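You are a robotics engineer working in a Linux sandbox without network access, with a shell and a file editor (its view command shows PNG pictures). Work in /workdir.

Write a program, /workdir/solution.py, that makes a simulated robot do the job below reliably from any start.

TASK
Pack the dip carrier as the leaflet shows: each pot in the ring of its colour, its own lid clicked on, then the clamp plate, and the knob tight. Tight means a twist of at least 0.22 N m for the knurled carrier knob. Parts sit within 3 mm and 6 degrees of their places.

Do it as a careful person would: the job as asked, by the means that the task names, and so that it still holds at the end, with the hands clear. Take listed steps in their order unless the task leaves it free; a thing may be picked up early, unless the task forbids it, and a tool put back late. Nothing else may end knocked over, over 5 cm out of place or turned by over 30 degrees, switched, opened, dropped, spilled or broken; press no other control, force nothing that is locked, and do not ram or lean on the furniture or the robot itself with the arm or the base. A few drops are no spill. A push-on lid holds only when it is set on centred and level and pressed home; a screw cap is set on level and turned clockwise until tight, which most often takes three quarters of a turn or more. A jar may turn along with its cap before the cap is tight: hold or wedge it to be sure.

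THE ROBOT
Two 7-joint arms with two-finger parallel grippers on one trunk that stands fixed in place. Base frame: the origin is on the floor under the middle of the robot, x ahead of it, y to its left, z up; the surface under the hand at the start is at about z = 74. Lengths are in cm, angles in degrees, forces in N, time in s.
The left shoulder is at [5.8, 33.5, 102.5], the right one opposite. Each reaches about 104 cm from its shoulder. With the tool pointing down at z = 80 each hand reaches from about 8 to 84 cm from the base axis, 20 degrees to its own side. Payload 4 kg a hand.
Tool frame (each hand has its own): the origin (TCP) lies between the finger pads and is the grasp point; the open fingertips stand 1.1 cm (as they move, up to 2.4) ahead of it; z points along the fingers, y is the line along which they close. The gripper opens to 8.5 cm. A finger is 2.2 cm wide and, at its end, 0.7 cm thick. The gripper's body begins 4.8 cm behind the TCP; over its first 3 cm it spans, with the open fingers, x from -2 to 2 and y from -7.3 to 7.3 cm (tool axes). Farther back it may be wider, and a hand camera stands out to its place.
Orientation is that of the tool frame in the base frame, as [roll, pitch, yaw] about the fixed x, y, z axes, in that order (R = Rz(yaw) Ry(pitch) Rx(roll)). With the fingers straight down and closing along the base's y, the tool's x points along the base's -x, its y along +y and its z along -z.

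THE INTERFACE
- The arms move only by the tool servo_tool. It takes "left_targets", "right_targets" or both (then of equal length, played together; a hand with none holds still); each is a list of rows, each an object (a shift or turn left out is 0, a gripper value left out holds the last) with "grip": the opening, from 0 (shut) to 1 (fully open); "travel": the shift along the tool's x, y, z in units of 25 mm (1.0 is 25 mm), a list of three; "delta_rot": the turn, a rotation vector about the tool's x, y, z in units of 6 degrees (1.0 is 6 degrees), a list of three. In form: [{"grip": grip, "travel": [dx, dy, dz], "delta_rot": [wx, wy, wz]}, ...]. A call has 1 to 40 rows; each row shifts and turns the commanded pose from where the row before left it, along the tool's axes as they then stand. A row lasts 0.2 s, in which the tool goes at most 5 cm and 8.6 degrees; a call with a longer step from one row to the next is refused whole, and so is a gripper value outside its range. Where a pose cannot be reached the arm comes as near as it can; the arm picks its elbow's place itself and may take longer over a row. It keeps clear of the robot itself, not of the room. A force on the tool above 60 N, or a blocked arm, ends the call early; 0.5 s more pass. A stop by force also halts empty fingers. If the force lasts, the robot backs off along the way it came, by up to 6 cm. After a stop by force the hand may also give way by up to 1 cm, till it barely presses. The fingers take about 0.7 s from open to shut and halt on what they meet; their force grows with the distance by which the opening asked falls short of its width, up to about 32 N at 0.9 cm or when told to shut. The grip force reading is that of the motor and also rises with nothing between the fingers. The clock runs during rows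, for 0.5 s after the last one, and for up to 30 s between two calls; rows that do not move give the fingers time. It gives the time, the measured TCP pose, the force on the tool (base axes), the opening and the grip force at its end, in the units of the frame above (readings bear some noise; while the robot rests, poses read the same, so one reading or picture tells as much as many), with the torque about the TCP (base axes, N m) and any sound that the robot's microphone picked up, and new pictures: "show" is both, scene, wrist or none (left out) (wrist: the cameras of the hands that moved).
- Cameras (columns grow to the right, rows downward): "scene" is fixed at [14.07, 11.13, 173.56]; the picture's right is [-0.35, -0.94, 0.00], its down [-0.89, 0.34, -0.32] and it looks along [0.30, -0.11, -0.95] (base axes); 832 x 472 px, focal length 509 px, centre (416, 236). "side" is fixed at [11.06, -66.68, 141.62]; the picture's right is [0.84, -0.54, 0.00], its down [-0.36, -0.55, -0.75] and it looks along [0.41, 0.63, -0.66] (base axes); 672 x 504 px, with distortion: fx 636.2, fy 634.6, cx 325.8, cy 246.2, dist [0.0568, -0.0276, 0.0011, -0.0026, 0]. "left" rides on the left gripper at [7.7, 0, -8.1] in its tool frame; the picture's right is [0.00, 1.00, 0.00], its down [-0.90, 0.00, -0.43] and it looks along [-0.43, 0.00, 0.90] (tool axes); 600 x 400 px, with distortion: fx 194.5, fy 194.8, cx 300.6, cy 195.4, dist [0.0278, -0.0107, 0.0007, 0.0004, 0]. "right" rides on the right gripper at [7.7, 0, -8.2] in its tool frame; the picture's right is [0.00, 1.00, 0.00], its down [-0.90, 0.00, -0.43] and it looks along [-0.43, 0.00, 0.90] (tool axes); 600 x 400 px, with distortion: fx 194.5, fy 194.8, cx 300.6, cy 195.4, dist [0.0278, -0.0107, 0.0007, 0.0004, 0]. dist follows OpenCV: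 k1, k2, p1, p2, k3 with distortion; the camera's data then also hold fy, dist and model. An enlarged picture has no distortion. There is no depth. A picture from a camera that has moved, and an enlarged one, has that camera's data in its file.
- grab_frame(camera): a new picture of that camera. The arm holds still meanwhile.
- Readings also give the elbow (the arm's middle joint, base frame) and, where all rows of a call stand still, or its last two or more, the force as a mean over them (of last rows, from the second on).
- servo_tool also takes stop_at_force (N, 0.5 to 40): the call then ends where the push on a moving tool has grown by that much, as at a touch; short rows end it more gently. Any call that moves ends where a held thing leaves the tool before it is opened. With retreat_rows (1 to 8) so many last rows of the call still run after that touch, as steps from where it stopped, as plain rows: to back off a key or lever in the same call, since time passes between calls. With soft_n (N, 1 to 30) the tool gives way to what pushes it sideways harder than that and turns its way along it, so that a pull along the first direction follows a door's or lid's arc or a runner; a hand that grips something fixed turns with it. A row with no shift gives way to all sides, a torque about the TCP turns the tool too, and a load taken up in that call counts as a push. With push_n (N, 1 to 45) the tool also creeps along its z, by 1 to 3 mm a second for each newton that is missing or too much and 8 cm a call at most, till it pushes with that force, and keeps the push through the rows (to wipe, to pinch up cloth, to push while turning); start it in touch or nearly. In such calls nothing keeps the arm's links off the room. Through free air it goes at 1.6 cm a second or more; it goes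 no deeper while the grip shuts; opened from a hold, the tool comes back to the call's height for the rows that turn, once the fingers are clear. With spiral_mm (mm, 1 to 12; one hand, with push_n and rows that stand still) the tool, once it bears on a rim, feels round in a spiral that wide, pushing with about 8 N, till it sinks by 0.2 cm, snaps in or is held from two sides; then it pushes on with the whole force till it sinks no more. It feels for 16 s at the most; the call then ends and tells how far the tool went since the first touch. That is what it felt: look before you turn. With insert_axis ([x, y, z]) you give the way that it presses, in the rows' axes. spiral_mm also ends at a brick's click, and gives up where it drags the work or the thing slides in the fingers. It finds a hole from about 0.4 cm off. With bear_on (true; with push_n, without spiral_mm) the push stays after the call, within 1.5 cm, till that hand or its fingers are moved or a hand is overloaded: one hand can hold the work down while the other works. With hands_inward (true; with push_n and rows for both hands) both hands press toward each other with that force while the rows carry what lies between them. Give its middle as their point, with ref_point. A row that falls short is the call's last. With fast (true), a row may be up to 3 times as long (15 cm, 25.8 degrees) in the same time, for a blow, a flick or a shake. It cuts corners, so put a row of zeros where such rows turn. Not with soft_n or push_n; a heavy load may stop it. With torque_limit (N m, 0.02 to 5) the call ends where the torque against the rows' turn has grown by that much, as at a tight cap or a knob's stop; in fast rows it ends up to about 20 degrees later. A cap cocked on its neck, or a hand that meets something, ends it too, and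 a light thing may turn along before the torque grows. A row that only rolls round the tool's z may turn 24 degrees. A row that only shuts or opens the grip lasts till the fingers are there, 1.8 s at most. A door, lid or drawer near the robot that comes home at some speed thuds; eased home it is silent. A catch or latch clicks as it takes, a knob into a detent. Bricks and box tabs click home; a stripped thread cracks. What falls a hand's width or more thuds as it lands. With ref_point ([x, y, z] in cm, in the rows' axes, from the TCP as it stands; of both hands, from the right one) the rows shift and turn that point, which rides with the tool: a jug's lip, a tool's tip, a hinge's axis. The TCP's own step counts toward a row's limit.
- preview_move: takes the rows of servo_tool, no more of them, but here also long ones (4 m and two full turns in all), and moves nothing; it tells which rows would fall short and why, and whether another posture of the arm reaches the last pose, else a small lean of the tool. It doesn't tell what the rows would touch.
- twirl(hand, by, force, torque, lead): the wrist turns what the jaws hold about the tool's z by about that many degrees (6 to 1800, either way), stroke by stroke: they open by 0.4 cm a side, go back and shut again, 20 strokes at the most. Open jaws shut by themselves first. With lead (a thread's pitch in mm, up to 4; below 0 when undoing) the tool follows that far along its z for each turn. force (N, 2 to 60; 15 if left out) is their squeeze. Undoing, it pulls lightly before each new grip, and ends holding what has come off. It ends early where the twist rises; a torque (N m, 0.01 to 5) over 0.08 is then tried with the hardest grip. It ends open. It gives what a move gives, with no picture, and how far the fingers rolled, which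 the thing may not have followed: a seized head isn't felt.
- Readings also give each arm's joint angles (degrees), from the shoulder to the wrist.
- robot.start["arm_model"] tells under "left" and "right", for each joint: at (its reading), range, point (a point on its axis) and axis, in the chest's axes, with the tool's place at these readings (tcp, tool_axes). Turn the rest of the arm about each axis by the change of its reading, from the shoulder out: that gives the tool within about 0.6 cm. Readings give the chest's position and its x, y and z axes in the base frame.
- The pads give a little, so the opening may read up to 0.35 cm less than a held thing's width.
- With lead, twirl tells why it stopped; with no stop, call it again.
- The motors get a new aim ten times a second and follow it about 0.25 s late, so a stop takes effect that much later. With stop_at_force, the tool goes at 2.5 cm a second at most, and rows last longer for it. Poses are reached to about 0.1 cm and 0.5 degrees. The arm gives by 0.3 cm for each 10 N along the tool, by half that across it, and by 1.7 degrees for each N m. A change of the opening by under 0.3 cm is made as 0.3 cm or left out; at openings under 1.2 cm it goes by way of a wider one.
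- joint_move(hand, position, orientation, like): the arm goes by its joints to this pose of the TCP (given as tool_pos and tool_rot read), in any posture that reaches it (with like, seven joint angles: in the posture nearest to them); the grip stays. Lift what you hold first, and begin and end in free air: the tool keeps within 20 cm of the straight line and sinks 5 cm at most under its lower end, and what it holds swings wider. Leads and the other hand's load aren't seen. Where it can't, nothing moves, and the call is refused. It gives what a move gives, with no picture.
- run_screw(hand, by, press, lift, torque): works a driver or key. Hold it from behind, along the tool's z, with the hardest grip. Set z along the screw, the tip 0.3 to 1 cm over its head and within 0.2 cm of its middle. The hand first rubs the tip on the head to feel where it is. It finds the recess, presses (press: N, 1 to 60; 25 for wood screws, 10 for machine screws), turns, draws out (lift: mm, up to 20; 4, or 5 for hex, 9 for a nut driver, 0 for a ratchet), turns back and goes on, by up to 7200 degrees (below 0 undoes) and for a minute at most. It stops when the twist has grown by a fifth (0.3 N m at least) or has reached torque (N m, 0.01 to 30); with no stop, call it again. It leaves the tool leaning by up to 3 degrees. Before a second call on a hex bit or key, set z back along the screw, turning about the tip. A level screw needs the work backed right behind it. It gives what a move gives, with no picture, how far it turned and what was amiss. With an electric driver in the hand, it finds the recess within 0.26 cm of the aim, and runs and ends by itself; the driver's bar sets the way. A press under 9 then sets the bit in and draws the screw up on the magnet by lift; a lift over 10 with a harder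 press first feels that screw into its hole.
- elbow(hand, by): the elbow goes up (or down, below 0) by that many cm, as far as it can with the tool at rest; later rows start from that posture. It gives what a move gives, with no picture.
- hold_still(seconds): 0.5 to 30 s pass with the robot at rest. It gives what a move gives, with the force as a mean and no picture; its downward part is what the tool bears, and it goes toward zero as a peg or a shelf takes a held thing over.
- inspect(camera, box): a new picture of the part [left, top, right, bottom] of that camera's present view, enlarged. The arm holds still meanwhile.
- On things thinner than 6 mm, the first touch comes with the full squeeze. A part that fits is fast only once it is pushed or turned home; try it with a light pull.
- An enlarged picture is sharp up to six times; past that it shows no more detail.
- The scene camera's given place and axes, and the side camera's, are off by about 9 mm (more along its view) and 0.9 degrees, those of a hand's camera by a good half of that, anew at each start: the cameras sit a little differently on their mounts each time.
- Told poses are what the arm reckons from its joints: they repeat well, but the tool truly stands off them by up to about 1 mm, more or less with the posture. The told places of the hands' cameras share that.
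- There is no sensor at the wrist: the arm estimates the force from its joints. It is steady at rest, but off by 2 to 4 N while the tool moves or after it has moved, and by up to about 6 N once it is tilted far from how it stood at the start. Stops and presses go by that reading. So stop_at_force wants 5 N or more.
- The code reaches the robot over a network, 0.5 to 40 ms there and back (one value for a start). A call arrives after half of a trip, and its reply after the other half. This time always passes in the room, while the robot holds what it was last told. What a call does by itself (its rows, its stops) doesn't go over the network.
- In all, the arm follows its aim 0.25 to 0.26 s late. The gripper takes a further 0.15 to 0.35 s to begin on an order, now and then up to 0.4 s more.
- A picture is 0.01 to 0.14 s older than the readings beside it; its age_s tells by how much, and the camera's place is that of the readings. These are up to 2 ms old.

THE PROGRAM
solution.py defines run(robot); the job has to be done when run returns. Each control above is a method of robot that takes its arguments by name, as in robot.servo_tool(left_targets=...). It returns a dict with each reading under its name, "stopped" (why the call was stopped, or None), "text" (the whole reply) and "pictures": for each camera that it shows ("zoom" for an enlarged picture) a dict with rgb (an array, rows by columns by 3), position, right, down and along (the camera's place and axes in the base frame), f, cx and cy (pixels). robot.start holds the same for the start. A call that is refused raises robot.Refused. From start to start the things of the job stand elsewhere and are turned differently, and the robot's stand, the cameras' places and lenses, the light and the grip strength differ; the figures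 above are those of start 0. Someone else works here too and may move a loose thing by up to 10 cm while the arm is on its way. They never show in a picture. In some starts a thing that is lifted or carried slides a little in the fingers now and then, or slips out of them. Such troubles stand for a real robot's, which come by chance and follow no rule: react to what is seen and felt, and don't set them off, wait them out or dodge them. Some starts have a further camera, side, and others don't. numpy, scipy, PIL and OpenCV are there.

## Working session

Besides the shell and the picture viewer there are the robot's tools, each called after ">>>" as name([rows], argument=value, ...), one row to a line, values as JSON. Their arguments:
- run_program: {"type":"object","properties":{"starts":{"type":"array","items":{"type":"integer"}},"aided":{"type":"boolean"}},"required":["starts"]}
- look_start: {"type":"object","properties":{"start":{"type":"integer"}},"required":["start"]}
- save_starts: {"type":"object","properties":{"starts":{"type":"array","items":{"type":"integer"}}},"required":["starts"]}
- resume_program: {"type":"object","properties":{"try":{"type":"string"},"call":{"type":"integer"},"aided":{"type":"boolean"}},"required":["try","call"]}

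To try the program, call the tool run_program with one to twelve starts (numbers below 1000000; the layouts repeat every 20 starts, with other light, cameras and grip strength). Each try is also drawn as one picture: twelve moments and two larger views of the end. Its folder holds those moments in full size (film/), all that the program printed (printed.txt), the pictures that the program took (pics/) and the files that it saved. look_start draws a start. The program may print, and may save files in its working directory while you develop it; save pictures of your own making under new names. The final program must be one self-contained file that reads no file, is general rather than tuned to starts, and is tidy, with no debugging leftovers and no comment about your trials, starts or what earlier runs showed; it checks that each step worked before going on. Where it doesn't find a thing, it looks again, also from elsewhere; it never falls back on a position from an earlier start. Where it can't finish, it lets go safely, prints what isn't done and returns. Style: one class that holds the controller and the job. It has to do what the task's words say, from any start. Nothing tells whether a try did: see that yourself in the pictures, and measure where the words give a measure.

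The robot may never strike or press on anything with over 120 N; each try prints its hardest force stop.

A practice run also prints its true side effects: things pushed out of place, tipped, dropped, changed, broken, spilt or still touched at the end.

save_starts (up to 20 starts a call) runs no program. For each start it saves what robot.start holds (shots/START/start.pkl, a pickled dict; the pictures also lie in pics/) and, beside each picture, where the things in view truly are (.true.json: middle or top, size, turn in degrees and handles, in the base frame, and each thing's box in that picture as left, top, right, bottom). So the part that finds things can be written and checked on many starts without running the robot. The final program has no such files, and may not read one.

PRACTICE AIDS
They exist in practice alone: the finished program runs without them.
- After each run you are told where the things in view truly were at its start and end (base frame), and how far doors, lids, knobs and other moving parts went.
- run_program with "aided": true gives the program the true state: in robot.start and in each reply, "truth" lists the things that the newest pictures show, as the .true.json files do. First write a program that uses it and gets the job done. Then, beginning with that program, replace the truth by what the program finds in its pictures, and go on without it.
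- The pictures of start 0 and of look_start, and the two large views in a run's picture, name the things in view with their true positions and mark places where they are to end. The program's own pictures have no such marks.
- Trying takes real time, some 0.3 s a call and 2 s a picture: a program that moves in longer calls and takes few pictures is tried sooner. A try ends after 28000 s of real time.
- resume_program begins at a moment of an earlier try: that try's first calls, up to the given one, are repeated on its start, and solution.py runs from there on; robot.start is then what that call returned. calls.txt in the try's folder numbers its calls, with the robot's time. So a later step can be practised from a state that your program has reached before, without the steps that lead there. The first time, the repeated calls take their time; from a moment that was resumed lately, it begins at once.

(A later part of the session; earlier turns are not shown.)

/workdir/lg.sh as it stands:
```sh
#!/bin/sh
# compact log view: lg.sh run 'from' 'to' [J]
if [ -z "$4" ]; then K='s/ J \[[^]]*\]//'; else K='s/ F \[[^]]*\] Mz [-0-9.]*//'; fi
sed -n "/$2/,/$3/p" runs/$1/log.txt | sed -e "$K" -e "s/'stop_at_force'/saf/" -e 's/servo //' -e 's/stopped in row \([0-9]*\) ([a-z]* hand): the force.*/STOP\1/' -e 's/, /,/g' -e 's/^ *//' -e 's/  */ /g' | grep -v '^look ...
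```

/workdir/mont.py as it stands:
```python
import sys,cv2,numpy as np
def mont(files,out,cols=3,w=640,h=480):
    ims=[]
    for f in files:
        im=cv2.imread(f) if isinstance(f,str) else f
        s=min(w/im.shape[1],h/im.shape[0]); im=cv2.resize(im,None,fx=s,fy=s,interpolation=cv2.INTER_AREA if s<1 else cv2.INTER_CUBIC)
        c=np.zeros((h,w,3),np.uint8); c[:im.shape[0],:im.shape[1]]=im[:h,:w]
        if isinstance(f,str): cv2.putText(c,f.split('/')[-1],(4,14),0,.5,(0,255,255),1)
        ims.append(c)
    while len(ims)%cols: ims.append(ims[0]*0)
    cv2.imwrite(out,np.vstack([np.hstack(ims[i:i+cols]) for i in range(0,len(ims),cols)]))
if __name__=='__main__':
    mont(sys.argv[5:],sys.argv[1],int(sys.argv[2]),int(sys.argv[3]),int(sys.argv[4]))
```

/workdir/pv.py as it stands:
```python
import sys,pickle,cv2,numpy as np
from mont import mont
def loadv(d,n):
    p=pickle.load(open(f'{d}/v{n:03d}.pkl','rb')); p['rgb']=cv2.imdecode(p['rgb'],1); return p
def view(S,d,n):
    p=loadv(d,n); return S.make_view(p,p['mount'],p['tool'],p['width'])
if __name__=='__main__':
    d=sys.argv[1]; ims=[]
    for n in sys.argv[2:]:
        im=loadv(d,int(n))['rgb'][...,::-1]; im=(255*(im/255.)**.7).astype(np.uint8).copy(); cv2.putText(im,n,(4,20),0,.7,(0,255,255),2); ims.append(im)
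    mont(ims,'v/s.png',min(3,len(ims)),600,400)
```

```bash
cd /workdir; head -c 2500 all.txt; echo; grep -i -E "leaflet|slate|towel" all.txt | cut -c1-200 | head -70
```

```text
== start 0 [48.23, 25.08, 99.36] [179.9, 0.2, 180.0] [42.88, -16.55, 106.75] [180.0, 0.0, 180.0] [-0.01, 0.01, 102.47] ['scene', 'right', 'left', 'side'] [ 14.07  11.13 173.56]
    slate dip carrier [43.4, 0.9, 78.5] [20.6, 20.6, 8.9] 1.0 [74.0, 82.9] {}
    red dip pot [33.2, -17.3, 76.8] [4.7, 4.7, 4.0] 67.0 [74.8, 78.8] {}
    yellow dip pot [45.4, 21.1, 76.8] [4.7, 4.7, 4.0] 92.0 [74.8, 78.8] {}
    green dip pot [38.3, 18.6, 76.8] [4.7, 4.7, 4.0] 64.0 [74.8, 78.8] {}
    blue dip pot [44.6, -33.4, 76.8] [4.7, 4.7, 4.0] -136.0 [74.8, 78.8] {}
    white dip pot [36.1, 29.8, 76.8] [4.7, 4.7, 4.0] 92.0 [74.8, 78.8] {}
    clamp plate [56.6, -18.5, 75.6] [11.6, 11.6, 1.7] 90.0 [74.8, 76.5] {}
    red dip lid [54.4, 21.5, 75.3] [5.5, 5.5, 1.1] 92.0 [74.8, 75.9] {}
    yellow dip lid [42.5, -18.6, 75.3] [5.5, 5.5, 1.1] -17.0 [74.8, 75.9] {}
    green dip lid [54.1, 30.5, 75.3] [5.5, 5.5, 1.1] 92.0 [74.8, 75.9] {}
    blue dip lid [45.1, 30.1, 75.3] [5.5, 5.5, 1.1] 92.0 [74.8, 75.9] {}
    white dip lid [54.0, -33.8, 75.3] [5.5, 5.5, 1.1] 31.0 [74.8, 75.9] {}
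    knurled carrier knob [33.6, -31.5, 76.0] [3.4, 3.4, 2.5] 54.0 [74.8, 77.3] {}
    dip pot board [47.2, 28.2, 74.4] [25.0, 30.0, 0.8] -88.0 [74.0, 74.8] {}
    dip lid board [47.8, -24.0, 74.4] [25.0, 30.0, 0.8] -90.0 [74.0, 74.8] {}
    dip carrier leaflet [77.8, -6.9, 87.3] [42.0, 19.3, 26.5] -85.0 [74.0, 100.5] {}
== start 1 [51.39, 17.71, 101.79] [-180.0, 0.1, 180.0] [51.56, -17.16, 103.81] [-180.0, -0.1, 179.9] [-0.01, -0.0, 102.46] ['scene', 'right', 'left', 'side'] [ 16.91  -1.47 175.71]
    slate dip carrier [52.6, 1.1, 78.5] [20.6, 20.6, 8.9] -91.0 [74.0, 82.9] {}
    red dip pot [37.0, -14.6, 76.6] [4.7, 4.7, 4.0] -132.0 [73.6, 79.7] {}
    yellow dip pot [52.9, 19.0, 76.8] [4.7, 4.7, 4.0] 86.0 [74.8, 78.8] {}
    green dip pot [41.8, 19.0, 76.8] [4.7, 4.7, 4.0] 90.0 [74.8, 78.8] {}
    blue dip pot [60.8, -36.2, 76.8] [4.7, 4.7, 4.0] 48.0 [74.8, 78.8] {}
    white dip pot [43.4, 28.2, 76.8] [4.7, 4.7, 4.0] -46.0 [74.8, 78.8] {}
    clamp plate [61.6, -18.5, 75.6] [11.6, 11.6, 1.7] 90.0 [74.8, 76.5] {}
    red dip lid [59.8, 19.0, 75.3] [5.5, 5.5, 1.1] 90.0 [74.8, 75.9] {}
    yellow dip lid [50.0, -17.0, 75.3] [5.5, 5.5, 1.1] 90.0 [74.8, 75.9] {}
    green dip lid [59.7, 31.7, 75.3] [5.5, 5.5, 1.1] 8.0 [74.8, 75.9] {}
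    blue dip lid [50.8, 28.0, 75.3] [5.5, 5.5, 1.1] 90.0 [74.8, 75.9] {}
    white dip lid [39.1, -28.6, 75.3] [5.5, 5.5, 1.1] 168.0 [74.8, 75.9] {}
    knurled carrier knob [
    slate dip carrier [43.4, 0.9, 78.5] [20.6, 20.6, 8.9] 1.0 [74.0, 82.9] {}
    dip carrier leaflet [77.8, -6.9, 87.3] [42.0, 19.3, 26.5] -85.0 [74.0, 100.5] {}
    slate dip carrier [52.6, 1.1, 78.5] [20.6, 20.6, 8.9] -91.0 [74.0, 82.9] {}
    dip carrier leaflet [84.4, 2.1, 87.3] [42.0, 19.3, 26.5] -79.0 [74.0, 100.5] {}
    slate dip carrier [51.7, 1.4, 78.5] [20.6, 20.6, 8.9] -91.0 [74.0, 82.9] {}
    dip carrier leaflet [83.0, 3.2, 87.3] [42.0, 19.3, 26.5] -94.0 [74.0, 100.5] {}
    slate dip carrier [42.8, 1.0, 78.5] [20.6, 20.6, 8.9] -90.0 [74.0, 82.9] {}
    dip carrier leaflet [71.3, -2.8, 87.3] [42.0, 19.3, 26.5] -85.0 [74.0, 100.5] {}
    slate dip carrier [52.8, 1.0, 78.5] [20.6, 20.6, 8.9] -90.0 [74.0, 82.9] {}
    slate dip carrier [45.5, 1.0, 78.5] [20.6, 20.6, 8.9] -89.0 [74.0, 82.9] {}
    dip carrier leaflet [73.6, 1.0, 87.3] [42.0, 19.3, 26.5] -84.0 [74.0, 100.5] {}
    slate dip carrier [45.9, -3.6, 78.5] [20.6, 20.6, 8.9] -92.0 [74.0, 82.9] {}
    dip carrier leaflet [76.8, 1.4, 87.3] [42.0, 19.3, 26.5] -85.0 [74.0, 100.5] {}
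    slate dip carrier [52.8, 1.0, 78.5] [20.6, 20.6, 8.9] -90.0 [74.0, 82.9] {}
    dip carrier leaflet [82.1, 3.1, 87.3] [42.0, 19.3, 26.5] -94.0 [74.0, 100.5] {}
    slate dip carrier [42.0, 6.1, 78.5] [20.6, 20.6, 8.9] -90.0 [74.0, 82.9] {}
    dip carrier leaflet [71.7, -3.4, 87.3] [42.0, 19.3, 26.5] -88.0 [74.0, 100.5] {}
    slate dip carrier [47.1, -4.0, 78.5] [20.6, 20.6, 8.9] 1.0 [74.0, 82.9] {}
    dip carrier leaflet [73.9, -2.5, 87.3] [42.0, 19.3, 26.5] -81.0 [74.0, 100.5] {}
    slate dip carrier [52.8, 1.0, 78.5] [20.6, 20.6, 8.9] -90.0 [74.0, 82.9] {}
    dip carrier leaflet [82.5, -10.3, 87.3] [42.0, 19.3, 26.5] -97.0 [74.0, 100.5] {}
    slate dip carrier [54.2, 6.0, 78.5] [20.6, 20.6, 8.9] -91.0 [74.0, 82.9] {}
    slate dip carrier [41.4, -3.9, 78.5] [20.6, 20.6, 8.9] -88.0 [74.0, 82.9] {}
    dip carrier leaflet [70.9, -6.1, 87.3] [42.0, 19.3, 26.5] -86.0 [74.0, 100.5] {}
    slate dip carrier [43.0, 1.4, 78.5] [20.6, 20.6, 8.9] -90.0 [74.0, 82.9] {}
    dip carrier leaflet [74.6, -0.6, 87.3] [42.0, 19.3, 26.5] -81.0 [74.0, 100.5] {}
    slate dip carrier [54.2, 5.6, 78.5] [20.6, 20.6, 8.9] -89.0 [74.0, 82.9] {}
    dip carrier leaflet [83.8, 9.4, 87.3] [42.0, 19.3, 26.5] -80.0 [74.0, 100.5] {}
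    slate dip carrier [42.8, 1.0, 78.5] [20.6, 20.6, 8.9] -90.0 [74.0, 82.9] {}
    dip carrier leaflet [73.3, 9.9, 87.3] [42.0, 19.3, 26.5] -97.0 [74.0, 100.5] {}
    slate dip carrier [42.8, -4.0, 78.5] [20.6, 20.6, 8.9] -90.0 [74.0, 82.9] {}
    dip carrier leaflet [73.6, -0.7, 87.3] [42.0, 19.3, 26.5] -102.0 [74.0, 100.5] {}
    slate dip carrier [47.8, -4.0, 78.5] [20.6, 20.6, 8.9] -90.0 [74.0, 82.9] {}
    slate dip carrier [49.6, -3.9, 78.5] [20.6, 20.6, 8.9] -88.0 [74.0, 82.9] {}
    dip carrier leaflet [78.7, -11.7, 87.3] [42.0, 19.3, 26.5] -102.0 [74.0, 100.5] {}
    slate dip carrier [52.8, -9.0, 78.5] [20.6, 20.6, 8.9] -90.0 [74.0, 82.9] {}
```

View /workdir/runs/019_start14/film.png

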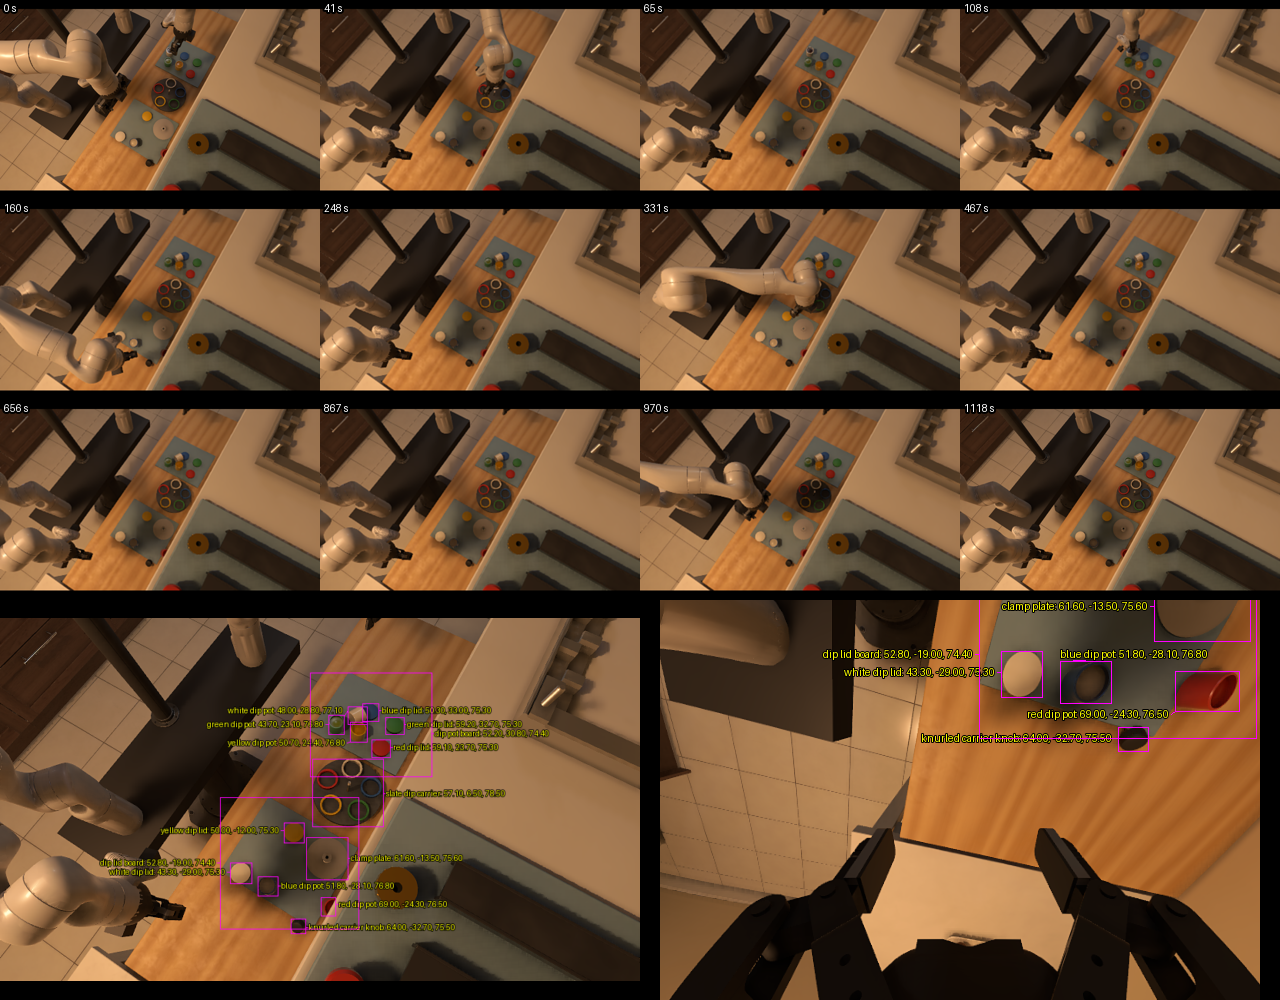

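```bash
cd /workdir; ./lg.sh 019_start14 "> pack" "> find_carrier" | head -60; grep -n -E "look|survey|spot" runs/019_start14/log.txt | sed -n 28,70p
```

```text
> pack ('pot','white') (after call 57)
> on_seat ('pot','white') (after call 57)
PLAN white pot [41.17 29.98 78.86] t0.7 s0.68 left lean 0 twist 78 d 36.5 clear 2.3 cpu 0.0
#58 l n6 t 97.3 [41.47,31.03,89.64] [-179.9,-0.7,-107.5] F [0.0,0.8,0.9] Mz 0.07 w 8.52 [-0.09 -0.01 -0.04] 
#59 l n1 g0.69 t 98.4 [41.48,31.03,89.63] [179.9,-0.9,-107.6] F [-0.1,0.6,1.1] Mz 0.07 w 5.92 [-0.08 -0.01 -0.05] 
fit white pot [41.18 30.05 78.57] t0.9 s0.90 d [ 0.02 0.07 -0.28] pics [19]
fit white pot [41.17 30.02 78.6 ] t0.0 s0.86 d [-0.01 -0.03 0.03] pics [19]
#61 l n4 t 99.8 [41.05,29.99,84.86] [-179.7,-0.5,-107.5] F [0.1,0.9,1.6] Mz 0.14 w 5.92 [-0.12 -0.03 -0.07] 
#62 l n8 {saf: 10} t 101.9 [41.14,30.02,81.8] [179.9,-0.2,-107.5] F [-0.6,0.4,0.3] Mz 0.05 w 5.92 [-0.03 -0. -0.03] 
#63 l n1 t 102.6 [41.14,30.02,81.8] [179.9,-0.2,-107.5] F [-0.6,0.3,0.2] Mz 0.05 w 5.92 [-0.03 -0. -0.03] 
fit white pot [41.18 30.01 78.69] t0.6 s0.91 d [ 0.01 -0.01 0.09] pics [19,20]
fit white pot [41.18 29.99 78.69] t0.0 s0.89 d [-0.01 -0.02 0.01] pics [19,20]
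#65 l n3 t 103.8 [41.1,29.96,81.26] [179.9,-0.2,-107.5] F [-0.4,1.5,1.1] Mz 0.07 w 5.92 [-0.08 -0.03 -0.07] 
#66 l n11 {saf: 7} t 106.5 [41.12,29.97,78.45] [179.9,-0.2,-107.5] F [-0.2,0.7,1.5] Mz 0.17 w 5.92 [-0.06 -0.02 -0.08] 
#67 l n1 g0.00 t 108.3 [41.13,29.97,78.47] [179.9,-0.2,-107.5] F [-0.2,0.5,1.7] Mz 0.16 w 4.68 [-0.05 -0.02 -0.06] 
> carry (after call 67)
#68 l n9 t 110.6 [41.02,30.02,84.98] [-180.0,-0.1,-107.6] F [0.4,1.4,-0.9] Mz -0.09 w 4.68 [-0.11 0.05 -0.03] 
#69 l n13 t 112.1 [47.35,22.11,85.0] [179.8,-0.2,-115.4] F [-0.1,0.6,0.2] Mz 0.04 w 1.2 [-7.5 9.19 -0.01] stopped in row 6 (left hand): the held thing left the tool; the 
!! carry: it slipped out of the fingers
!! pack: it slipped out of the fingers
> put_back (after call 69)
#70 l n1 g0.69 t 113.6 [47.35,22.1,84.99] [179.8,-0.1,-115.4] F [-0.1,1.2,0.5] Mz 0.05 w 5.88 
> find_carrier (after call 70)
> pack ('pot','white') (after call 82)
> on_seat ('pot','white') (after call 82)
PLAN white pot [47.4 22.12 85.22] t0.1 s0.00 left lean 0 twist 78 d 45.3 clear 4.4 cpu 0.0
#83 l n16 t 132.3 [47.86,23.06,96.04] [179.7,0.0,-117.3] F [0.0,-0.7,1.0] Mz 0.04 w 8.52 [-0.02 0.06 -0.02] 
#84 l n1 g0.69 t 133.4 [47.86,23.06,96.04] [179.7,0.0,-117.3] F [0.0,-0.6,1.0] Mz 0.05 w 5.92 [-0.02 0.06 -0.02] 
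fit white pot [48.8 21.86 85.12] t2.8 s0.31 d [ 1.4 -0.26 -0.1 ] pics [26]
> survey ('pot','white') (after call 85)
#86 l n1 g1.00 t 134.8 [47.86,23.06,96.04] [179.7,0.0,-117.3] F [-0.1,-0.6,1.1] Mz 0.06 w 8.52 [-0.02 0.06 -0.02] 
#87 l n10 t 137.3 [57.83,15.57,96.88] [180.0,-0.1,-170.3] F [-0.4,0.4,0.4] Mz 0.07 w 8.52 [-0.03 0.03 -0.06] 
#89 l n7 t 139.2 [41.78,15.87,96.91] [-179.9,-0.1,-163.9] F [0.6,0.2,-0.1] Mz 0.03 w 8.52 [-0.02 0.04 -0.03] 
#91 l n6 t 140.9 [41.69,30.11,96.89] [-179.8,-0.1,-157.4] F [-0.2,-1.4,0.2] Mz 0.23 w 8.52 [-0.02 0.03 -0.05] 
#93 l n6 t 142.7 [57.35,30.78,96.89] [179.9,0.1,-140.1] F [-0.8,0.5,1.1] Mz -0.05 w 8.52 [ 0.03 0.05 -0.05] 
spot lid [59.11 23.69 75.81] t2.2 s0.85
spot lid [59.17 32.68 75.84] t1.1 s0.82
spot pot [50.73 24.32 78.75] t0.7 s0.69
spot pot [43.7 23.07 78.76] t0.1 s0.64
spot lid [50.33 33. 75.88] t0.9 s0.40
> survey (44,-27) ('pot','white') (after call 94)
#95 l n8 t 151.2 [37.98,42.06,99.9] [-179.7,-0.1,-105.3] F [0.1,0.2,0.8] Mz -0.01 w 8.52 [-0.02 0.06 -0.04] 
#96 r n1 g1.00 t 151.9 [37.99,-41.92,99.9] [-179.9,0.2,105.1] F [0.5,-1.5,1.2] Mz -0.23 w 8.52 
#97 r n11 t 154.6 [54.34,-20.58,96.92] [180.0,-0.2,166.1] F [-0.5,-0.3,1.0] Mz -0.19 w 8.52 [-0.09 0.01 -0.02] 
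#99 r n7 t 156.6 [38.29,-20.91,96.91] [-179.9,0.1,159.2] F [0.5,-0.3,-0.5] Mz -0.01 w 8.52 [-0.05 -0.02 -0.03] 
#101 r n6 t 158.3 [38.08,-35.28,96.97] [-179.9,0.2,149.0] F [-0.7,-0.6,0.7] Mz -0.2 w 8.52 [-0.06 0.01 0.03] 
#103 r n6 t 160.0 [53.75,-35.8,96.91] [-179.8,-0.2,134.5] F [-0.7,-0.3,0.7] Mz -0.25 w 8.52 [ 0. -0.01 -0.03] 
spot lid [ 50.04 -11.98 75.82] t0.8 s0.88
spot lid [ 43.35 -29.02 75.86] t0.3 s0.79
spot plate [ 61.65 -13.46 76.48] t0.5 s0.75
spot knob [ 64.05 -33.35 76.43] t33.9 s0.70
spot pot [ 51.85 -28.08 78.76] t0.6 s0.68
spot pot [ 69.71 -24.28 78.33] t17.1 s0.67
spot knob [27.58 -7.09 77.26] t34.8 s0.42
> survey (44,27) ('pot','white') (after call 104)
#105 r n7 t 166.4 [37.98,-42.02,99.93] [-179.9,0.0,105.2] F [-0.7,-0.1,0.6] Mz -0.28 w 8.52 [-0.02 -0.02 -0.01] 
#106 l n1 g1.00 t 167.1 [38.0,42.04,99.9] [-179.7,-0.1,-105.3] F [-0.7,0.9,1.0] Mz -0.04 w 8.52 [ 0. 0.04 -0.04] 
#107 l n11 t 169.8 [54.44,20.65,96.92] [-179.9,-0.3,-166.3] F [-0.4,-0.1,0.6] Mz 0.08 w 8.52 [ 0.01 0.06 -0.02] 
#109 l n7 t 171.8 [38.29,20.98,96.93] [179.9,0.1,-159.3] F [0.4,0.6,1.8] Mz 0.09 w 8.52 [-0.05 0.09 -0.01] 
#111 l n6 t 173.5 [38.1,35.34,96.94] [180.0,-0.2,-148.9] F [0.5,-0.5,0.4] Mz 0.01 w 8.52 [-0.04 0.05 0. ] 
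77:      spot  lid [59.1  23.68 75.8 ] t1.7 s0.86
78:      spot  lid [50.16 32.71 75.86] t0.9 s0.83
79:      spot  lid [59.15 32.67 75.83] t1.4 s0.82
80:      spot  pot [50.71 24.32 78.76] t0.5 s0.68
81:      spot  pot [41.17 29.98 78.86] t0.7 s0.68
82:      spot  pot [43.68 23.06 78.78] t0.4 s0.64
88:    look 19 (396, 600, 3) grain 0.008
94:    look 20 (396, 600, 3) grain 0.009
111:    look 21 (396, 600, 3) grain 0.009
114:    look 22 (396, 600, 3) grain 0.011
116:    look 23 (396, 600, 3) grain 0.011
118:    look 24 (396, 600, 3) grain 0.010
120:    look 25 (396, 600, 3) grain 0.012
127:    look 26 (396, 600, 3) grain 0.009
129:> survey ('pot', 'white') (after call 85)
132:    look 27 (396, 600, 3) grain 0.009
134:    look 28 (396, 600, 3) grain 0.009
136:    look 29 (396, 600, 3) grain 0.009
138:    look 30 (396, 600, 3) grain 0.010
139:      spot  lid [59.11 23.69 75.81] t2.2 s0.85
140:      spot  lid [59.17 32.68 75.84] t1.1 s0.82
141:      spot  pot [50.73 24.32 78.75] t0.7 s0.69
142:      spot  pot [43.7  23.07 78.76] t0.1 s0.64
143:      spot  lid [50.33 33.   75.88] t0.9 s0.40
144:> survey (44, -27) ('pot', 'white') (after call 94)
148:    look 31 (396, 600, 3) grain 0.013
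150:    look 32 (396, 600, 3) grain 0.016
152:    look 33 (396, 600, 3) grain 0.013
154:    look 34 (396, 600, 3) grain 0.012
155:      spot  lid [ 50.04 -11.98  75.82] t0.8 s0.88
156:      spot  lid [ 43.35 -29.02  75.86] t0.3 s0.79
157:      spot  plate [ 61.65 -13.46  76.48] t0.5 s0.75
158:      spot  knob [ 64.05 -33.35  76.43] t33.9 s0.70
159:      spot  pot [ 51.85 -28.08  78.76] t0.6 s0.68
160:      spot  pot [ 69.71 -24.28  78.33] t17.1 s0.67
161:      spot  knob [27.58 -7.09 77.26] t34.8 s0.42
162:> survey (44, 27) ('pot', 'white') (after call 104)
166:    look 35 (396, 600, 3) grain 0.009
168:    look 36 (396, 600, 3) grain 0.010
170:    look 37 (396, 600, 3) grain 0.009
172:    look 38 (396, 600, 3) grain 0.010
173:      spot  lid [59.12 23.68 75.79] t1.7 s0.87
174:      spot  lid [59.16 32.67 75.86] t1.0 s0.83
```

```bash
cd /workdir; python3 pv.py runs/019_start14 26 27 28 29 30 20
```

```text
(no output)
```

View /workdir/v/s.png

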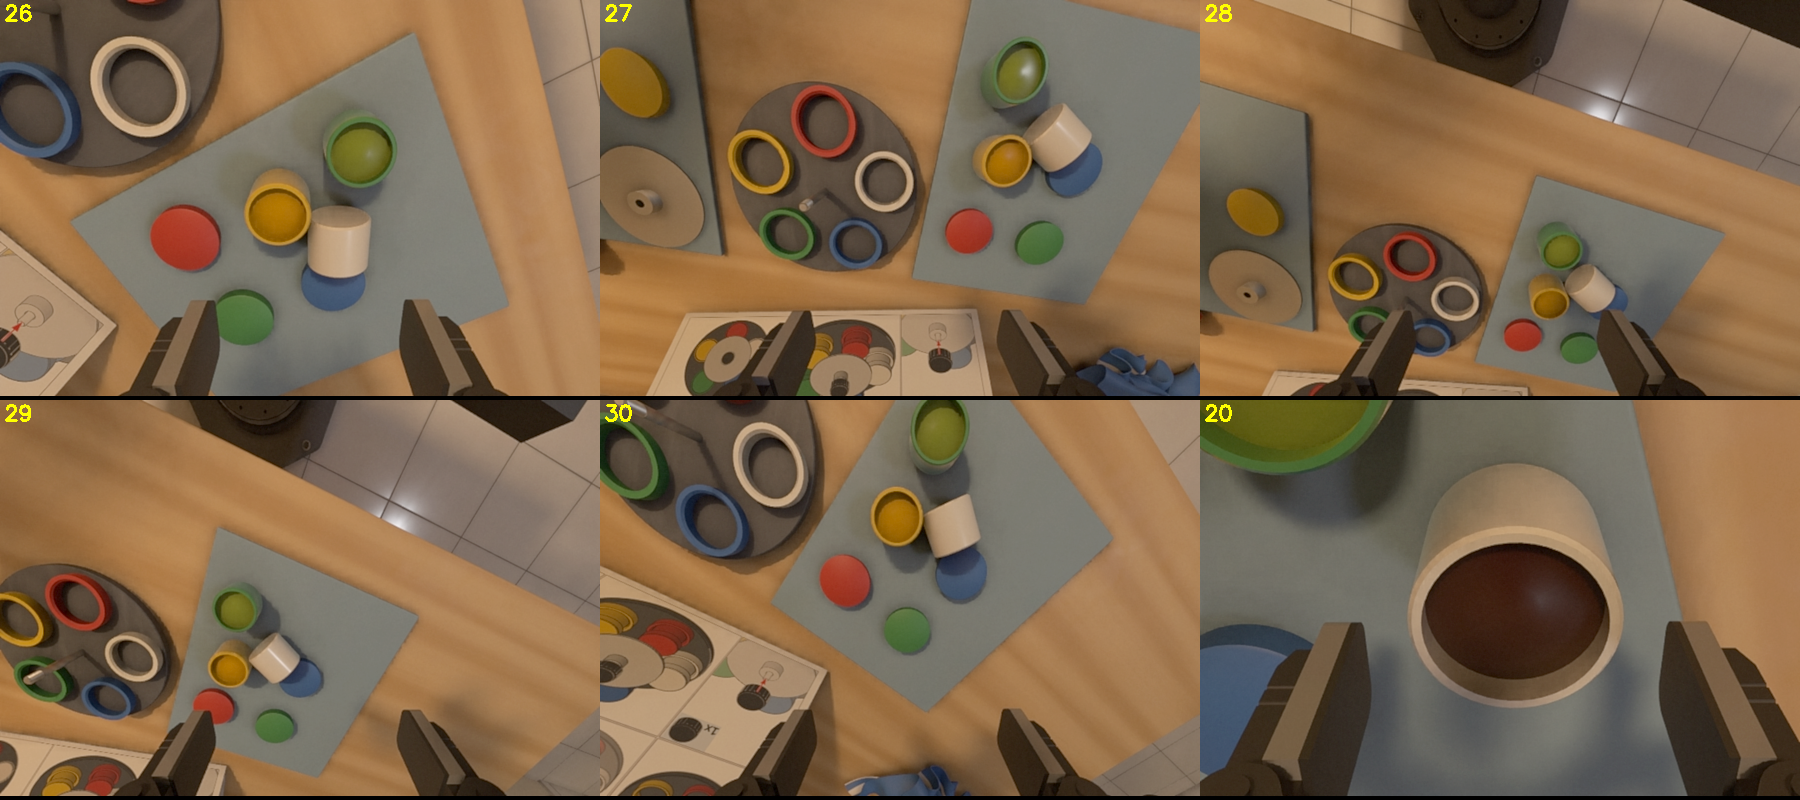

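```bash
cd /workdir; for d in runs/01[0-9]_*; do if grep -q -E "slipped|seen in the fingers" $d/printed.txt; then echo "== $d"; grep -v twists $d/printed.txt | cut -c1-120 | head -9; fi; done; ls -d runs/01[0-9]_* | wc -l
```

```text
== runs/016_start14
blue lid: it slipped out of the fingers
plate: it doesn't sit in its place
plate: the carrier wasn't found
plate: the carrier wasn't found
plate: the carrier wasn't found
plate: the carrier wasn't found
plate: the carrier wasn't found
not done: plate, knob
== runs/016_start17
yellow pot: it slipped out of the fingers
the carrier is packed
== runs/016_start3
green pot: it slipped out of the fingers
white lid: it slipped out of the fingers
white lid: it slipped out of the fingers
white lid: it slipped out of the fingers
white lid: the fingers didn't get hold of it
plate: it doesn't sit in its place
plate: the carrier wasn't found
plate: the carrier wasn't found
plate: the carrier wasn't found
== runs/016_start6
blue pot: it slipped out of the fingers
white lid: it slipped out of the fingers
knob: it didn't get tight
the carrier is packed
== runs/019_start137
plate: it slipped out of the fingers
the carrier is packed
== runs/019_start14
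white pot: it slipped out of the fingers
white pot: it wasn't found
white pot: it wasn't found
white pot: it wasn't found
white pot: it wasn't found
white pot: it wasn't found
not done: white pot, blue pot, green pot, yellow pot, red pot, white lid, blue lid, green lid, yellow lid, red lid, plat
== runs/019_start6
green pot: it slipped out of the fingers
green pot: it didn't go into its place
the carrier is packed
44
```

```bash
cd /workdir; ./lg.sh 019_start6 "> pack ('pot', 'green')" "> pack ('pot', 'yellow')" | grep -v -E "^spot" | cut -c1-150 | awk 'NR<=110' | grep -v -E "n1 t|n1 g1.00"
```

```text
> pack ('pot','green') (after call 95)
> on_seat ('pot','green') (after call 95)
PLAN green pot [36.49 15.21 78.78] t0.5 s0.62 left lean 0 twist 78 d 36.5 clear 3.1 cpu 0.0
#96 r n14 t 160.7 [37.87,-41.92,99.81] [-179.8,0.0,105.1] F [-0.3,1.7,-0.8] Mz 0.11 w 5.92 [-0.13 0.08 -0.15] 
#97 l n10 t 163.2 [37.12,15.83,89.64] [179.9,0.5,-132.9] F [-1.0,1.7,0.6] Mz 0.02 w 5.92 [-0.02 -0.02 0.02] 
#98 l n1 g0.69 t 163.9 [37.12,15.82,89.63] [179.9,0.5,-132.9] F [-1.0,1.7,0.7] Mz 0.01 w 5.92 [-0.02 -0.03 0.01] 
fit green pot [36.5 15.22 78.75] t0.4 s0.80 d [ 0.01 0.01 -0.04] pics [27]
fit green pot [36.49 15.21 78.75] t0.0 s0.79 d [-0.01 -0.01 0. ] pics [27]
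#100 l n4 t 165.3 [36.41,15.21,85.13] [-179.9,0.1,-132.9] F [-0.2,-0.6,1.3] Mz 0.0 w 5.92 [-0.08 -0. 0.05] 
#101 l n8 {saf: 10} t 167.5 [36.47,15.21,82.02] [-179.9,0.1,-132.9] F [0.7,-1.1,1.7] Mz -0.02 w 5.92 [-0.02 -0. 0.04] 
fit green pot [36.49 15.22 78.76] t0.4 s0.86 d [0. 0.01 0.01] pics [27,28]
fit green pot [36.49 15.22 78.76] t0.0 s0.85 d [-0.01 -0. -0. ] pics [27,28]
#104 l n3 t 169.4 [36.45,15.24,81.45] [-179.9,0.1,-132.9] F [-0.8,-0.6,0.1] Mz -0.09 w 5.92 [-0.04 0.02 0.06] 
#105 l n11 {saf: 7} t 172.1 [36.45,15.21,78.7] [-179.9,0.1,-132.9] F [-1.7,0.5,1.0] Mz 0.02 w 5.92 [-0.04 -0.01 0.11] 
#106 l n1 g0.00 t 173.9 [36.45,15.2,78.72] [-179.9,0.1,-132.9] F [-1.6,0.1,2.8] Mz 0.05 w 4.69 [-0.04 -0.02 0.13] 
> carry (after call 106)
#107 l n9 t 176.1 [36.43,15.15,85.27] [179.8,-0.2,-132.9] F [-1.3,-1.1,1.3] Mz -0.14 w 3.6 [-0.02 -0.05 0.05] stopped in row 9 (left hand): the held t
!! carry: it slipped out of the fingers
!! pack: it slipped out of the fingers
> put_back (after call 107)
#108 l n1 g0.69 t 177.4 [36.41,15.16,85.28] [179.8,-0.2,-132.9] F [-0.8,-0.8,0.1] Mz -0.15 w 5.92 
> find_carrier (after call 108)
#109 l n4 t 178.7 [36.4,15.14,87.59] [179.9,-0.2,-132.9] F [0.2,-0.2,-2.1] Mz 0.0 w 5.92 [-0.02 -0.02 0.03] 
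#111 l n9 t 182.1 [49.52,0.1,99.56] [-179.9,0.0,-179.1] F [0.0,0.6,-0.4] Mz -0.03 w 8.5 [0.02 0.06 0. ] 
fit carrier [45.79 -3.53 75.5 ] t0.2 s0.81 d [-0.14 0.04 -0.06] pics [29]
#113 l n5 t 183.8 [47.2,-3.98,88.56] [179.8,0.2,162.3] F [-0.2,1.1,0.7] Mz 0.05 w 8.5 [-0.02 0.01 0. ] 
#115 l n9 t 186.2 [43.14,-4.93,95.64] [179.9,0.0,-152.8] F [-0.5,0.9,0.3] Mz 0.04 w 8.5 [ 0.02 -0.03 0.08] 
#117 l n9 t 188.5 [46.39,-1.61,89.05] [-179.8,0.0,-107.7] F [-0.6,0.4,0.7] Mz 0.0 w 8.5 [-0.01 0.02 -0.01] 
#119 l n13 t 191.7 [44.56,-2.7,88.51] [179.9,0.0,-32.7] F [-1.7,0.3,-0.5] Mz -0.05 w 8.5 [ 0.03 0.02 -0.05] 
fit carrier [45.79 -3.48 75.56] t0.0 s0.77 d [-0. 0.05 -0. ] pics [30,31,32,33]
> pack ('pot','green') (after call 120)
> on_seat ('pot','green') (after call 120)
PLAN green pot [36.47 15.17 85.31] t0.4 s0.00 left lean 0 twist 78 d 38.4 clear 5.7 cpu 0.0
#121 l n16 t 195.6 [37.21,15.87,96.05] [180.0,-0.4,-133.1] F [-0.8,-1.0,-0.3] Mz 0.02 w 8.5 [-0.02 -0.03 -0.08] 
#122 l n1 g0.69 t 196.8 [37.21,15.87,96.05] [180.0,-0.4,-133.1] F [-0.7,-0.9,0.0] Mz 0.02 w 5.92 [-0.02 -0.03 -0.08] 
fit green pot [33.69 14.94 85.08] t4.4 s0.26 d [-2.78 -0.23 -0.23] pics [34]
> survey ('pot','green') (after call 123)
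#125 l n9 t 200.5 [46.98,8.08,96.89] [-179.8,-0.2,176.8] F [0.0,1.0,1.5] Mz -0.16 w 8.5 [ 0.02 0.05 -0.07] 
#127 l n6 t 202.2 [30.98,8.04,96.84] [-179.9,0.1,176.8] F [1.3,-0.6,-0.1] Mz 0.06 w 8.5 [ 0.02 0.01 -0.12] 
#129 l n6 t 204.0 [30.9,22.31,96.88] [179.9,-0.2,-176.5] F [0.2,-1.9,0.4] Mz -0.04 w 8.5 [-0.06 -0.01 -0.08] 
#131 l n6 t 205.7 [46.68,23.38,96.88] [-179.9,-0.3,-151.4] F [-1.0,0.0,-1.1] Mz -0.02 w 8.5 [ 0.02 0.01 -0.08] 
PLAN green pot [34.93 16.46 78.8 ] t0.3 s0.60 left lean 0 twist 78 d 34.3 clear 4.1 cpu 0.0
#133 l n6 t 213.9 [35.5,17.21,89.62] [-179.8,0.0,-132.2] F [0.5,2.2,0.4] Mz -0.02 w 8.5 [-0.04 0.01 -0.01] 
#134 l n1 g0.69 t 215.2 [35.5,17.21,89.63] [-179.8,0.0,-132.2] F [0.0,2.3,0.4] Mz -0.02 w 5.92 [-0.04 0.01 -0. ] 
fit green pot [34.96 16.45 78.7 ] t0.3 s0.79 d [ 0.03 -0.01 -0.1 ] pics [39]
fit green pot [34.97 16.45 78.7 ] t0.0 s0.78 d [ 0. -0.01 0. ] pics [39]
#136 l n4 t 216.6 [34.88,16.46,84.97] [-179.8,0.0,-132.2] F [1.9,0.8,-0.3] Mz -0.01 w 5.92 [-0.09 0.01 -0.06] 
#137 l n8 {saf: 10} t 218.8 [34.93,16.41,81.85] [-179.8,0.0,-132.3] F [0.4,0.4,2.5] Mz -0.08 w 5.92 [-0.04 -0.04 -0.08] 
fit green pot [34.95 16.44 78.76] t0.3 s0.84 d [-0.02 -0. 0.06] pics [39,40]
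fit green pot [34.95 16.44 78.76] t0.0 s0.84 d [-0. -0. -0.] pics [39,40]
#140 l n3 t 220.7 [34.89,16.42,81.37] [-179.8,0.0,-132.2] F [1.5,-0.7,1.3] Mz -0.12 w 5.92 [-0.06 -0.02 -0.02] 
#141 l n11 {saf: 7} t 223.4 [34.92,16.47,78.59] [-179.8,0.0,-132.2] F [0.2,-1.3,1.7] Mz 0.13 w 5.92 [-0.03 0.03 0. ] 
#142 l n1 g0.00 t 225.2 [34.93,16.48,78.62] [-179.8,0.0,-132.2] F [-0.4,-0.8,0.6] Mz 0.1 w 4.69 [-0.02 0.04 0.03] 
> carry (after call 142)
#143 l n9 t 227.6 [34.89,16.51,85.02] [-179.8,0.0,-132.2] F [-0.1,0.8,-2.2] Mz -0.03 w 4.69 [-0.04 0.03 -0.1 ] 
#144 l n24 t 232.9 [51.11,-7.56,85.12] [-179.6,0.1,-78.4] F [0.3,-0.4,-0.1] Mz 0.01 w 4.69 [-0.04 0.04 -0. ] 
> sight (after call 144)
fit green pot [51.09 -7.68 84.87] t3.1 s0.70 d [-0.06 -0.11 -0.39] pics [41]
fit carrier [45.77 -3.51 75.56] t0.0 s0.80 d [-0.01 -0.03 -0. ] pics [41]
#146 l n6 t 234.7 [51.14,-7.47,81.53] [-179.3,-3.2,-78.1] F [1.1,-0.3,-1.3] Mz -0.06 w 4.69 [-0.05 0.04 -0.02] 
#147 l n15 {saf: 7} t 237.6 [51.18,-7.5,80.39] [-179.3,-3.2,-78.1] F [-0.8,-0.3,2.4] Mz -0.02 w 4.69 [-0.01 0.01 0.84] STOP12
#148 l n3 t 238.7 [51.17,-7.51,80.77] [-179.2,-2.8,-78.1] F [-0.4,0.0,0.9] Mz -0.07 w 4.69 [-0.02 0. -0.02] 
#149 l n10 {saf: 7} t 240.7 [51.17,-7.54,80.36] [-179.3,-2.8,-78.1] F [-0.9,-0.6,2.6] Mz 0.1 w 4.69 [-0.02 -0.03 0.81] STOP7
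#150 l n3 t 241.8 [51.15,-7.5,80.71] [-179.3,-3.1,-78.2] F [0.7,-1.6,-1.4] Mz -0.05 w 4.69 [ 0. -0.03 -0.05] 
#151 l n10 {saf: 7} t 243.7 [51.14,-7.48,80.38] [-179.3,-3.1,-78.2] F [-0.9,-2.3,2.0] Mz -0.01 w 4.69 [-0.01 -0.01 0.83] STOP7
#152 l n3 t 244.8 [51.22,-7.55,80.7] [-179.3,-3.0,-78.2] F [-1.4,0.1,-1.4] Mz -0.01 w 4.69 [ 0.02 0.04 -0.08] 
#153 l n3 t 245.9 [51.22,-7.52,80.9] [-179.3,-2.9,-78.2] F [-1.8,0.7,-1.7] Mz 0.0 w 4.69 [0.02 0.07 0.12] 
#154 l n3 t 247.0 [51.19,-7.61,80.72] [-179.2,-2.9,-78.2] F [0.1,0.8,-0.5] Mz 0.04 w 4.69 [-0.01 -0.02 -0.06] 
#155 l n3 t 248.1 [51.16,-7.61,80.79] [-179.2,-2.9,-78.2] F [0.1,1.0,-0.3] Mz 0.02 w 4.69 [-0.04 -0.02 0.01] 
#156 l n10 {saf: 7} t 250.2 [51.19,-7.58,80.37] [-179.2,-2.9,-78.2] F [0.0,0.6,0.4] Mz -0.04 w 4.69 [-0.01 0.01 0.82] STOP8
#157 l n3 t 251.3 [51.2,-7.49,80.77] [-179.6,-3.2,-78.3] F [-1.0,-1.9,-1.6] Mz -0.06 w 4.69 [-0.05 -0.05 -0. ] 
#158 l n3 t 252.4 [51.21,-7.51,80.76] [-179.6,-2.9,-78.3] F [-2.0,-2.2,-0.1] Mz 0.02 w 4.69 [-0.04 -0.07 -0.01] 
#159 l n3 t 253.5 [51.2,-7.49,80.75] [-179.4,-3.2,-78.4] F [-2.6,-2.7,-0.8] Mz 0.01 w 4.69 [-0.05 -0.05 -0.02] 
#160 l n3 t 254.7 [51.21,-7.5,80.75] [-179.4,-3.2,-78.0] F [-1.8,-4.0,-1.3] Mz -0.01 w 4.69 [-0.04 -0.06 -0.02] 
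#161 l n9 {saf: 7} t 256.6 [51.22,-7.53,80.36] [-179.5,-3.2,-78.0] F [0.1,0.4,0.9] Mz 0.0 w 4.69 [-0.03 -0.09 0.81] STOP7
#162 l n3 t 257.8 [51.15,-7.53,80.76] [-179.3,-2.9,-78.0] F [-0.6,-0.6,-4.2] Mz 0.07 w 4.69 [0.07 0. 0. ] 
#163 l n3 t 258.9 [51.12,-7.54,80.75] [-179.1,-3.0,-78.5] F [1.4,-0.7,-4.3] Mz 0.06 w 4.69 [ 0.04 -0.01 -0.01] 
#164 l n10 {saf: 7} t 260.6 [51.1,-7.58,80.37] [-179.3,-2.9,-78.5] F [-0.2,0.1,1.7] Mz 0.08 w 4.69 [ 0.02 -0.05 0.82] STOP6
#165 l n3 t 261.7 [51.21,-7.54,80.76] [-179.4,-2.9,-78.0] F [-1.4,0.8,-3.9] Mz 0.0 w 4.69 [-0.08 0.04 -0.01] 
#166 l n3 t 262.8 [51.29,-7.57,80.87] [-179.4,-2.9,-78.0] F [-2.9,0.7,-3.0] Mz -0.05 w 4.69 [-0. 0.01 0.1 ] 
#167 l n3 t 263.9 [51.26,-7.6,80.72] [-179.0,-3.1,-78.5] F [-1.3,-0.3,-1.7] Mz 0.04 w 4.69 [-0.03 -0.02 -0.05] 
#168 l n3 t 265.0 [51.3,-7.58,80.75] [-179.5,-3.1,-78.2] F [-1.7,-1.1,-0.8] Mz -0.07 w 4.69 [ 0.01 -0. -0.02] 
#169 l n10 {saf: 7} t 266.9 [51.31,-7.57,80.37] [-179.4,-3.0,-78.2] F [-0.4,-0.4,1.6] Mz 0.04 w 4.69 [0.02 0.01 0.82] STOP7
#170 l n3 t 268.1 [51.18,-7.47,80.74] [-179.4,-3.4,-78.3] F [-0.3,-3.5,-2.3] Mz -0.08 w 4.69 [ 0.02 -0.09 -0.03] 
#171 l n3 t 269.2 [51.14,-7.48,80.83] [-179.3,-3.3,-78.1] F [-0.5,-4.2,-2.7] Mz 0.02 w 4.69 [-0.02 -0.1 0.06] 
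#172 l n3 t 270.3 [51.13,-7.5,80.82] [-179.1,-3.0,-78.3] F [-1.0,-5.8,-1.8] Mz 0.02 w 4.69 [-0.03 -0.12 0.05] 
#173 l n3 t 271.4 [51.16,-7.48,80.83] [-179.4,-3.2,-78.4] F [-0.5,-6.4,-1.0] Mz -0.01 w 4.69 [ 0. -0.1 0.06] 
#174 l n10 {saf: 7} t 273.5 [51.16,-7.5,80.37] [-179.5,-3.3,-78.4] F [-1.4,-1.9,1.2] Mz 0.05 w 4.69 [ 0. -0.12 0.82] STOP8
#175 l n3 t 274.6 [51.16,-7.58,80.72] [-179.3,-2.8,-78.4] F [0.2,0.2,-2.0] Mz 0.06 w 4.69 [ 0.04 0.06 -0.05] 
#176 l n3 t 275.8 [51.12,-7.65,80.84] [-179.5,-3.2,-77.9] F [-0.1,0.8,-2.3] Mz 0.07 w 4.69 [-0. -0.01 0.07] 
#177 l n3 t 276.9 [51.11,-7.66,80.8] [-179.3,-2.7,-78.4] F [-0.3,1.0,-1.9] Mz -0.01 w 4.69 [-0.01 -0.02 0.03] 
#178 l n10 {saf: 7} t 278.8 [51.13,-7.67,80.35] [-179.3,-2.7,-78.4] F [-0.6,0.1,1.3] Mz -0.02 w 4.69 [ 0.01 -0.03 0.8 ] STOP7
#179 l n3 t 279.9 [51.24,-7.52,80.77] [-179.3,-3.2,-78.1] F [-2.7,-1.7,-4.1] Mz 0.05 w 4.69 [-0.1 -0.06 0.02] 
#180 l n3 t 281.0 [51.25,-7.52,80.76] [-179.3,-3.2,-78.1] F [-3.3,-1.6,-3.4] Mz 0.05 w 4.69 [-0.09 -0.06 0.01] 
#181 l n3 t 282.1 [51.27,-7.54,80.76] [-179.5,-2.9,-78.2] F [-3.3,-2.2,-3.1] Mz 0.05 w 4.69 [-0.07 -0.08 0.01] 
#182 l n3 t 283.2 [51.27,-7.55,80.75] [-179.4,-2.8,-78.3] F [-4.7,-2.8,-2.4] Mz 0.05 w 4.69 [-0.07 -0.09 0. ] 
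#183 l n10 {saf: 7} t 285.0 [51.29,-7.57,80.36] [-179.5,-2.9,-78.3] F [-1.0,0.4,1.4] Mz 0.04 w 4.69 [-0.05 -0.11 0.81] STOP6
#184 l n3 t 286.1 [51.17,-7.49,80.79] [-179.4,-3.0,-78.4] F [0.8,-1.7,-0.1] Mz 0.05 w 4.69 [ 0.13 -0.04 0.03] 
#185 l n3 t 287.3 [51.09,-7.49,80.82] [-178.9,-3.1,-77.9] F [3.1,-3.4,-3.1] Mz -0.02 w 4.69 [ 0.05 -0.04 0.06] 
#186 l n3 t 288.4 [51.1,-7.5,80.8] [-179.1,-3.1,-78.3] F [3.4,-1.7,-1.5] Mz -0.17 w 4.69 [ 0.06 -0.05 0.04] 
#187 l n3 t 289.5 [51.11,-7.49,80.81] [-179.3,-3.2,-78.3] F [4.8,-4.0,-2.0] Mz -0.06 w 4.69 [ 0.07 -0.04 0.05] 
#188 l n10 {saf: 7} t 291.5 [51.12,-7.51,80.39] [-179.3,-3.2,-78.2] F [-0.4,-1.1,0.9] Mz -0.02 w 4.69 [ 0.08 -0.06 0.84] STOP8
#189 l n3 t 292.6 [51.21,-7.61,80.77] [-179.3,-3.1,-78.3] F [0.3,-0.1,-2.3] Mz -0.01 w 4.69 [-0.05 0.06 -0.02] 
#190 l n3 t 293.8 [51.27,-7.66,80.79] [-179.4,-3.0,-78.2] F [-2.3,2.1,-2.1] Mz 0.11 w 4.69 [0.01 0.01 0. ] 
#191 l n10 {saf: 7} t 295.5 [51.24,-7.68,80.36] [-179.3,-3.1,-78.3] F [-0.7,0.4,1.3] Mz 0.04 w 4.69 [-0.02 -0.01 0.81] STOP6
#192 l n3 t 296.6 [51.21,-7.52,80.82] [-179.3,-2.8,-78.3] F [-0.8,-2.6,-2.9] Mz -0.09 w 4.69 [-0.04 -0.18 0.06] 
```

```bash
cd /workdir; ls -t v | head -40; ls | head -80
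```

```text
s.png
b.png
a.png
sc1.png
sc0.png
__pycache__
all.txt
c1.py
c2.py
c3.py
c4.py
c5.py
c6.py
cal.pkl
cal0.pkl
col.pkl
ctl.py
ctl_v1.py
ctl_v2.py
dbg.py
ds.py
e1.py
e10.py
e11.py
e2.py
e3.py
e4.py
e5.py
e6.py
e7.py
e8.py
e9.py
ed.py
f1.py
f2.py
fit0.py
lg.sh
lib.py
mk.sh
mont.py
p1.py
p2.py
p3.py
pics
pv.py
r1.py
r2.py
res.pkl
runs
shots
sol.py
solution.py
start0
t1.py
t10.py
t2.py
t3.py
t4.py
t5.py
t6.py
t7.py
t8.py
t9.py
v
vis.py
vis_v1.py
vis_v2.py
x0.pkl
x1.pkl
```

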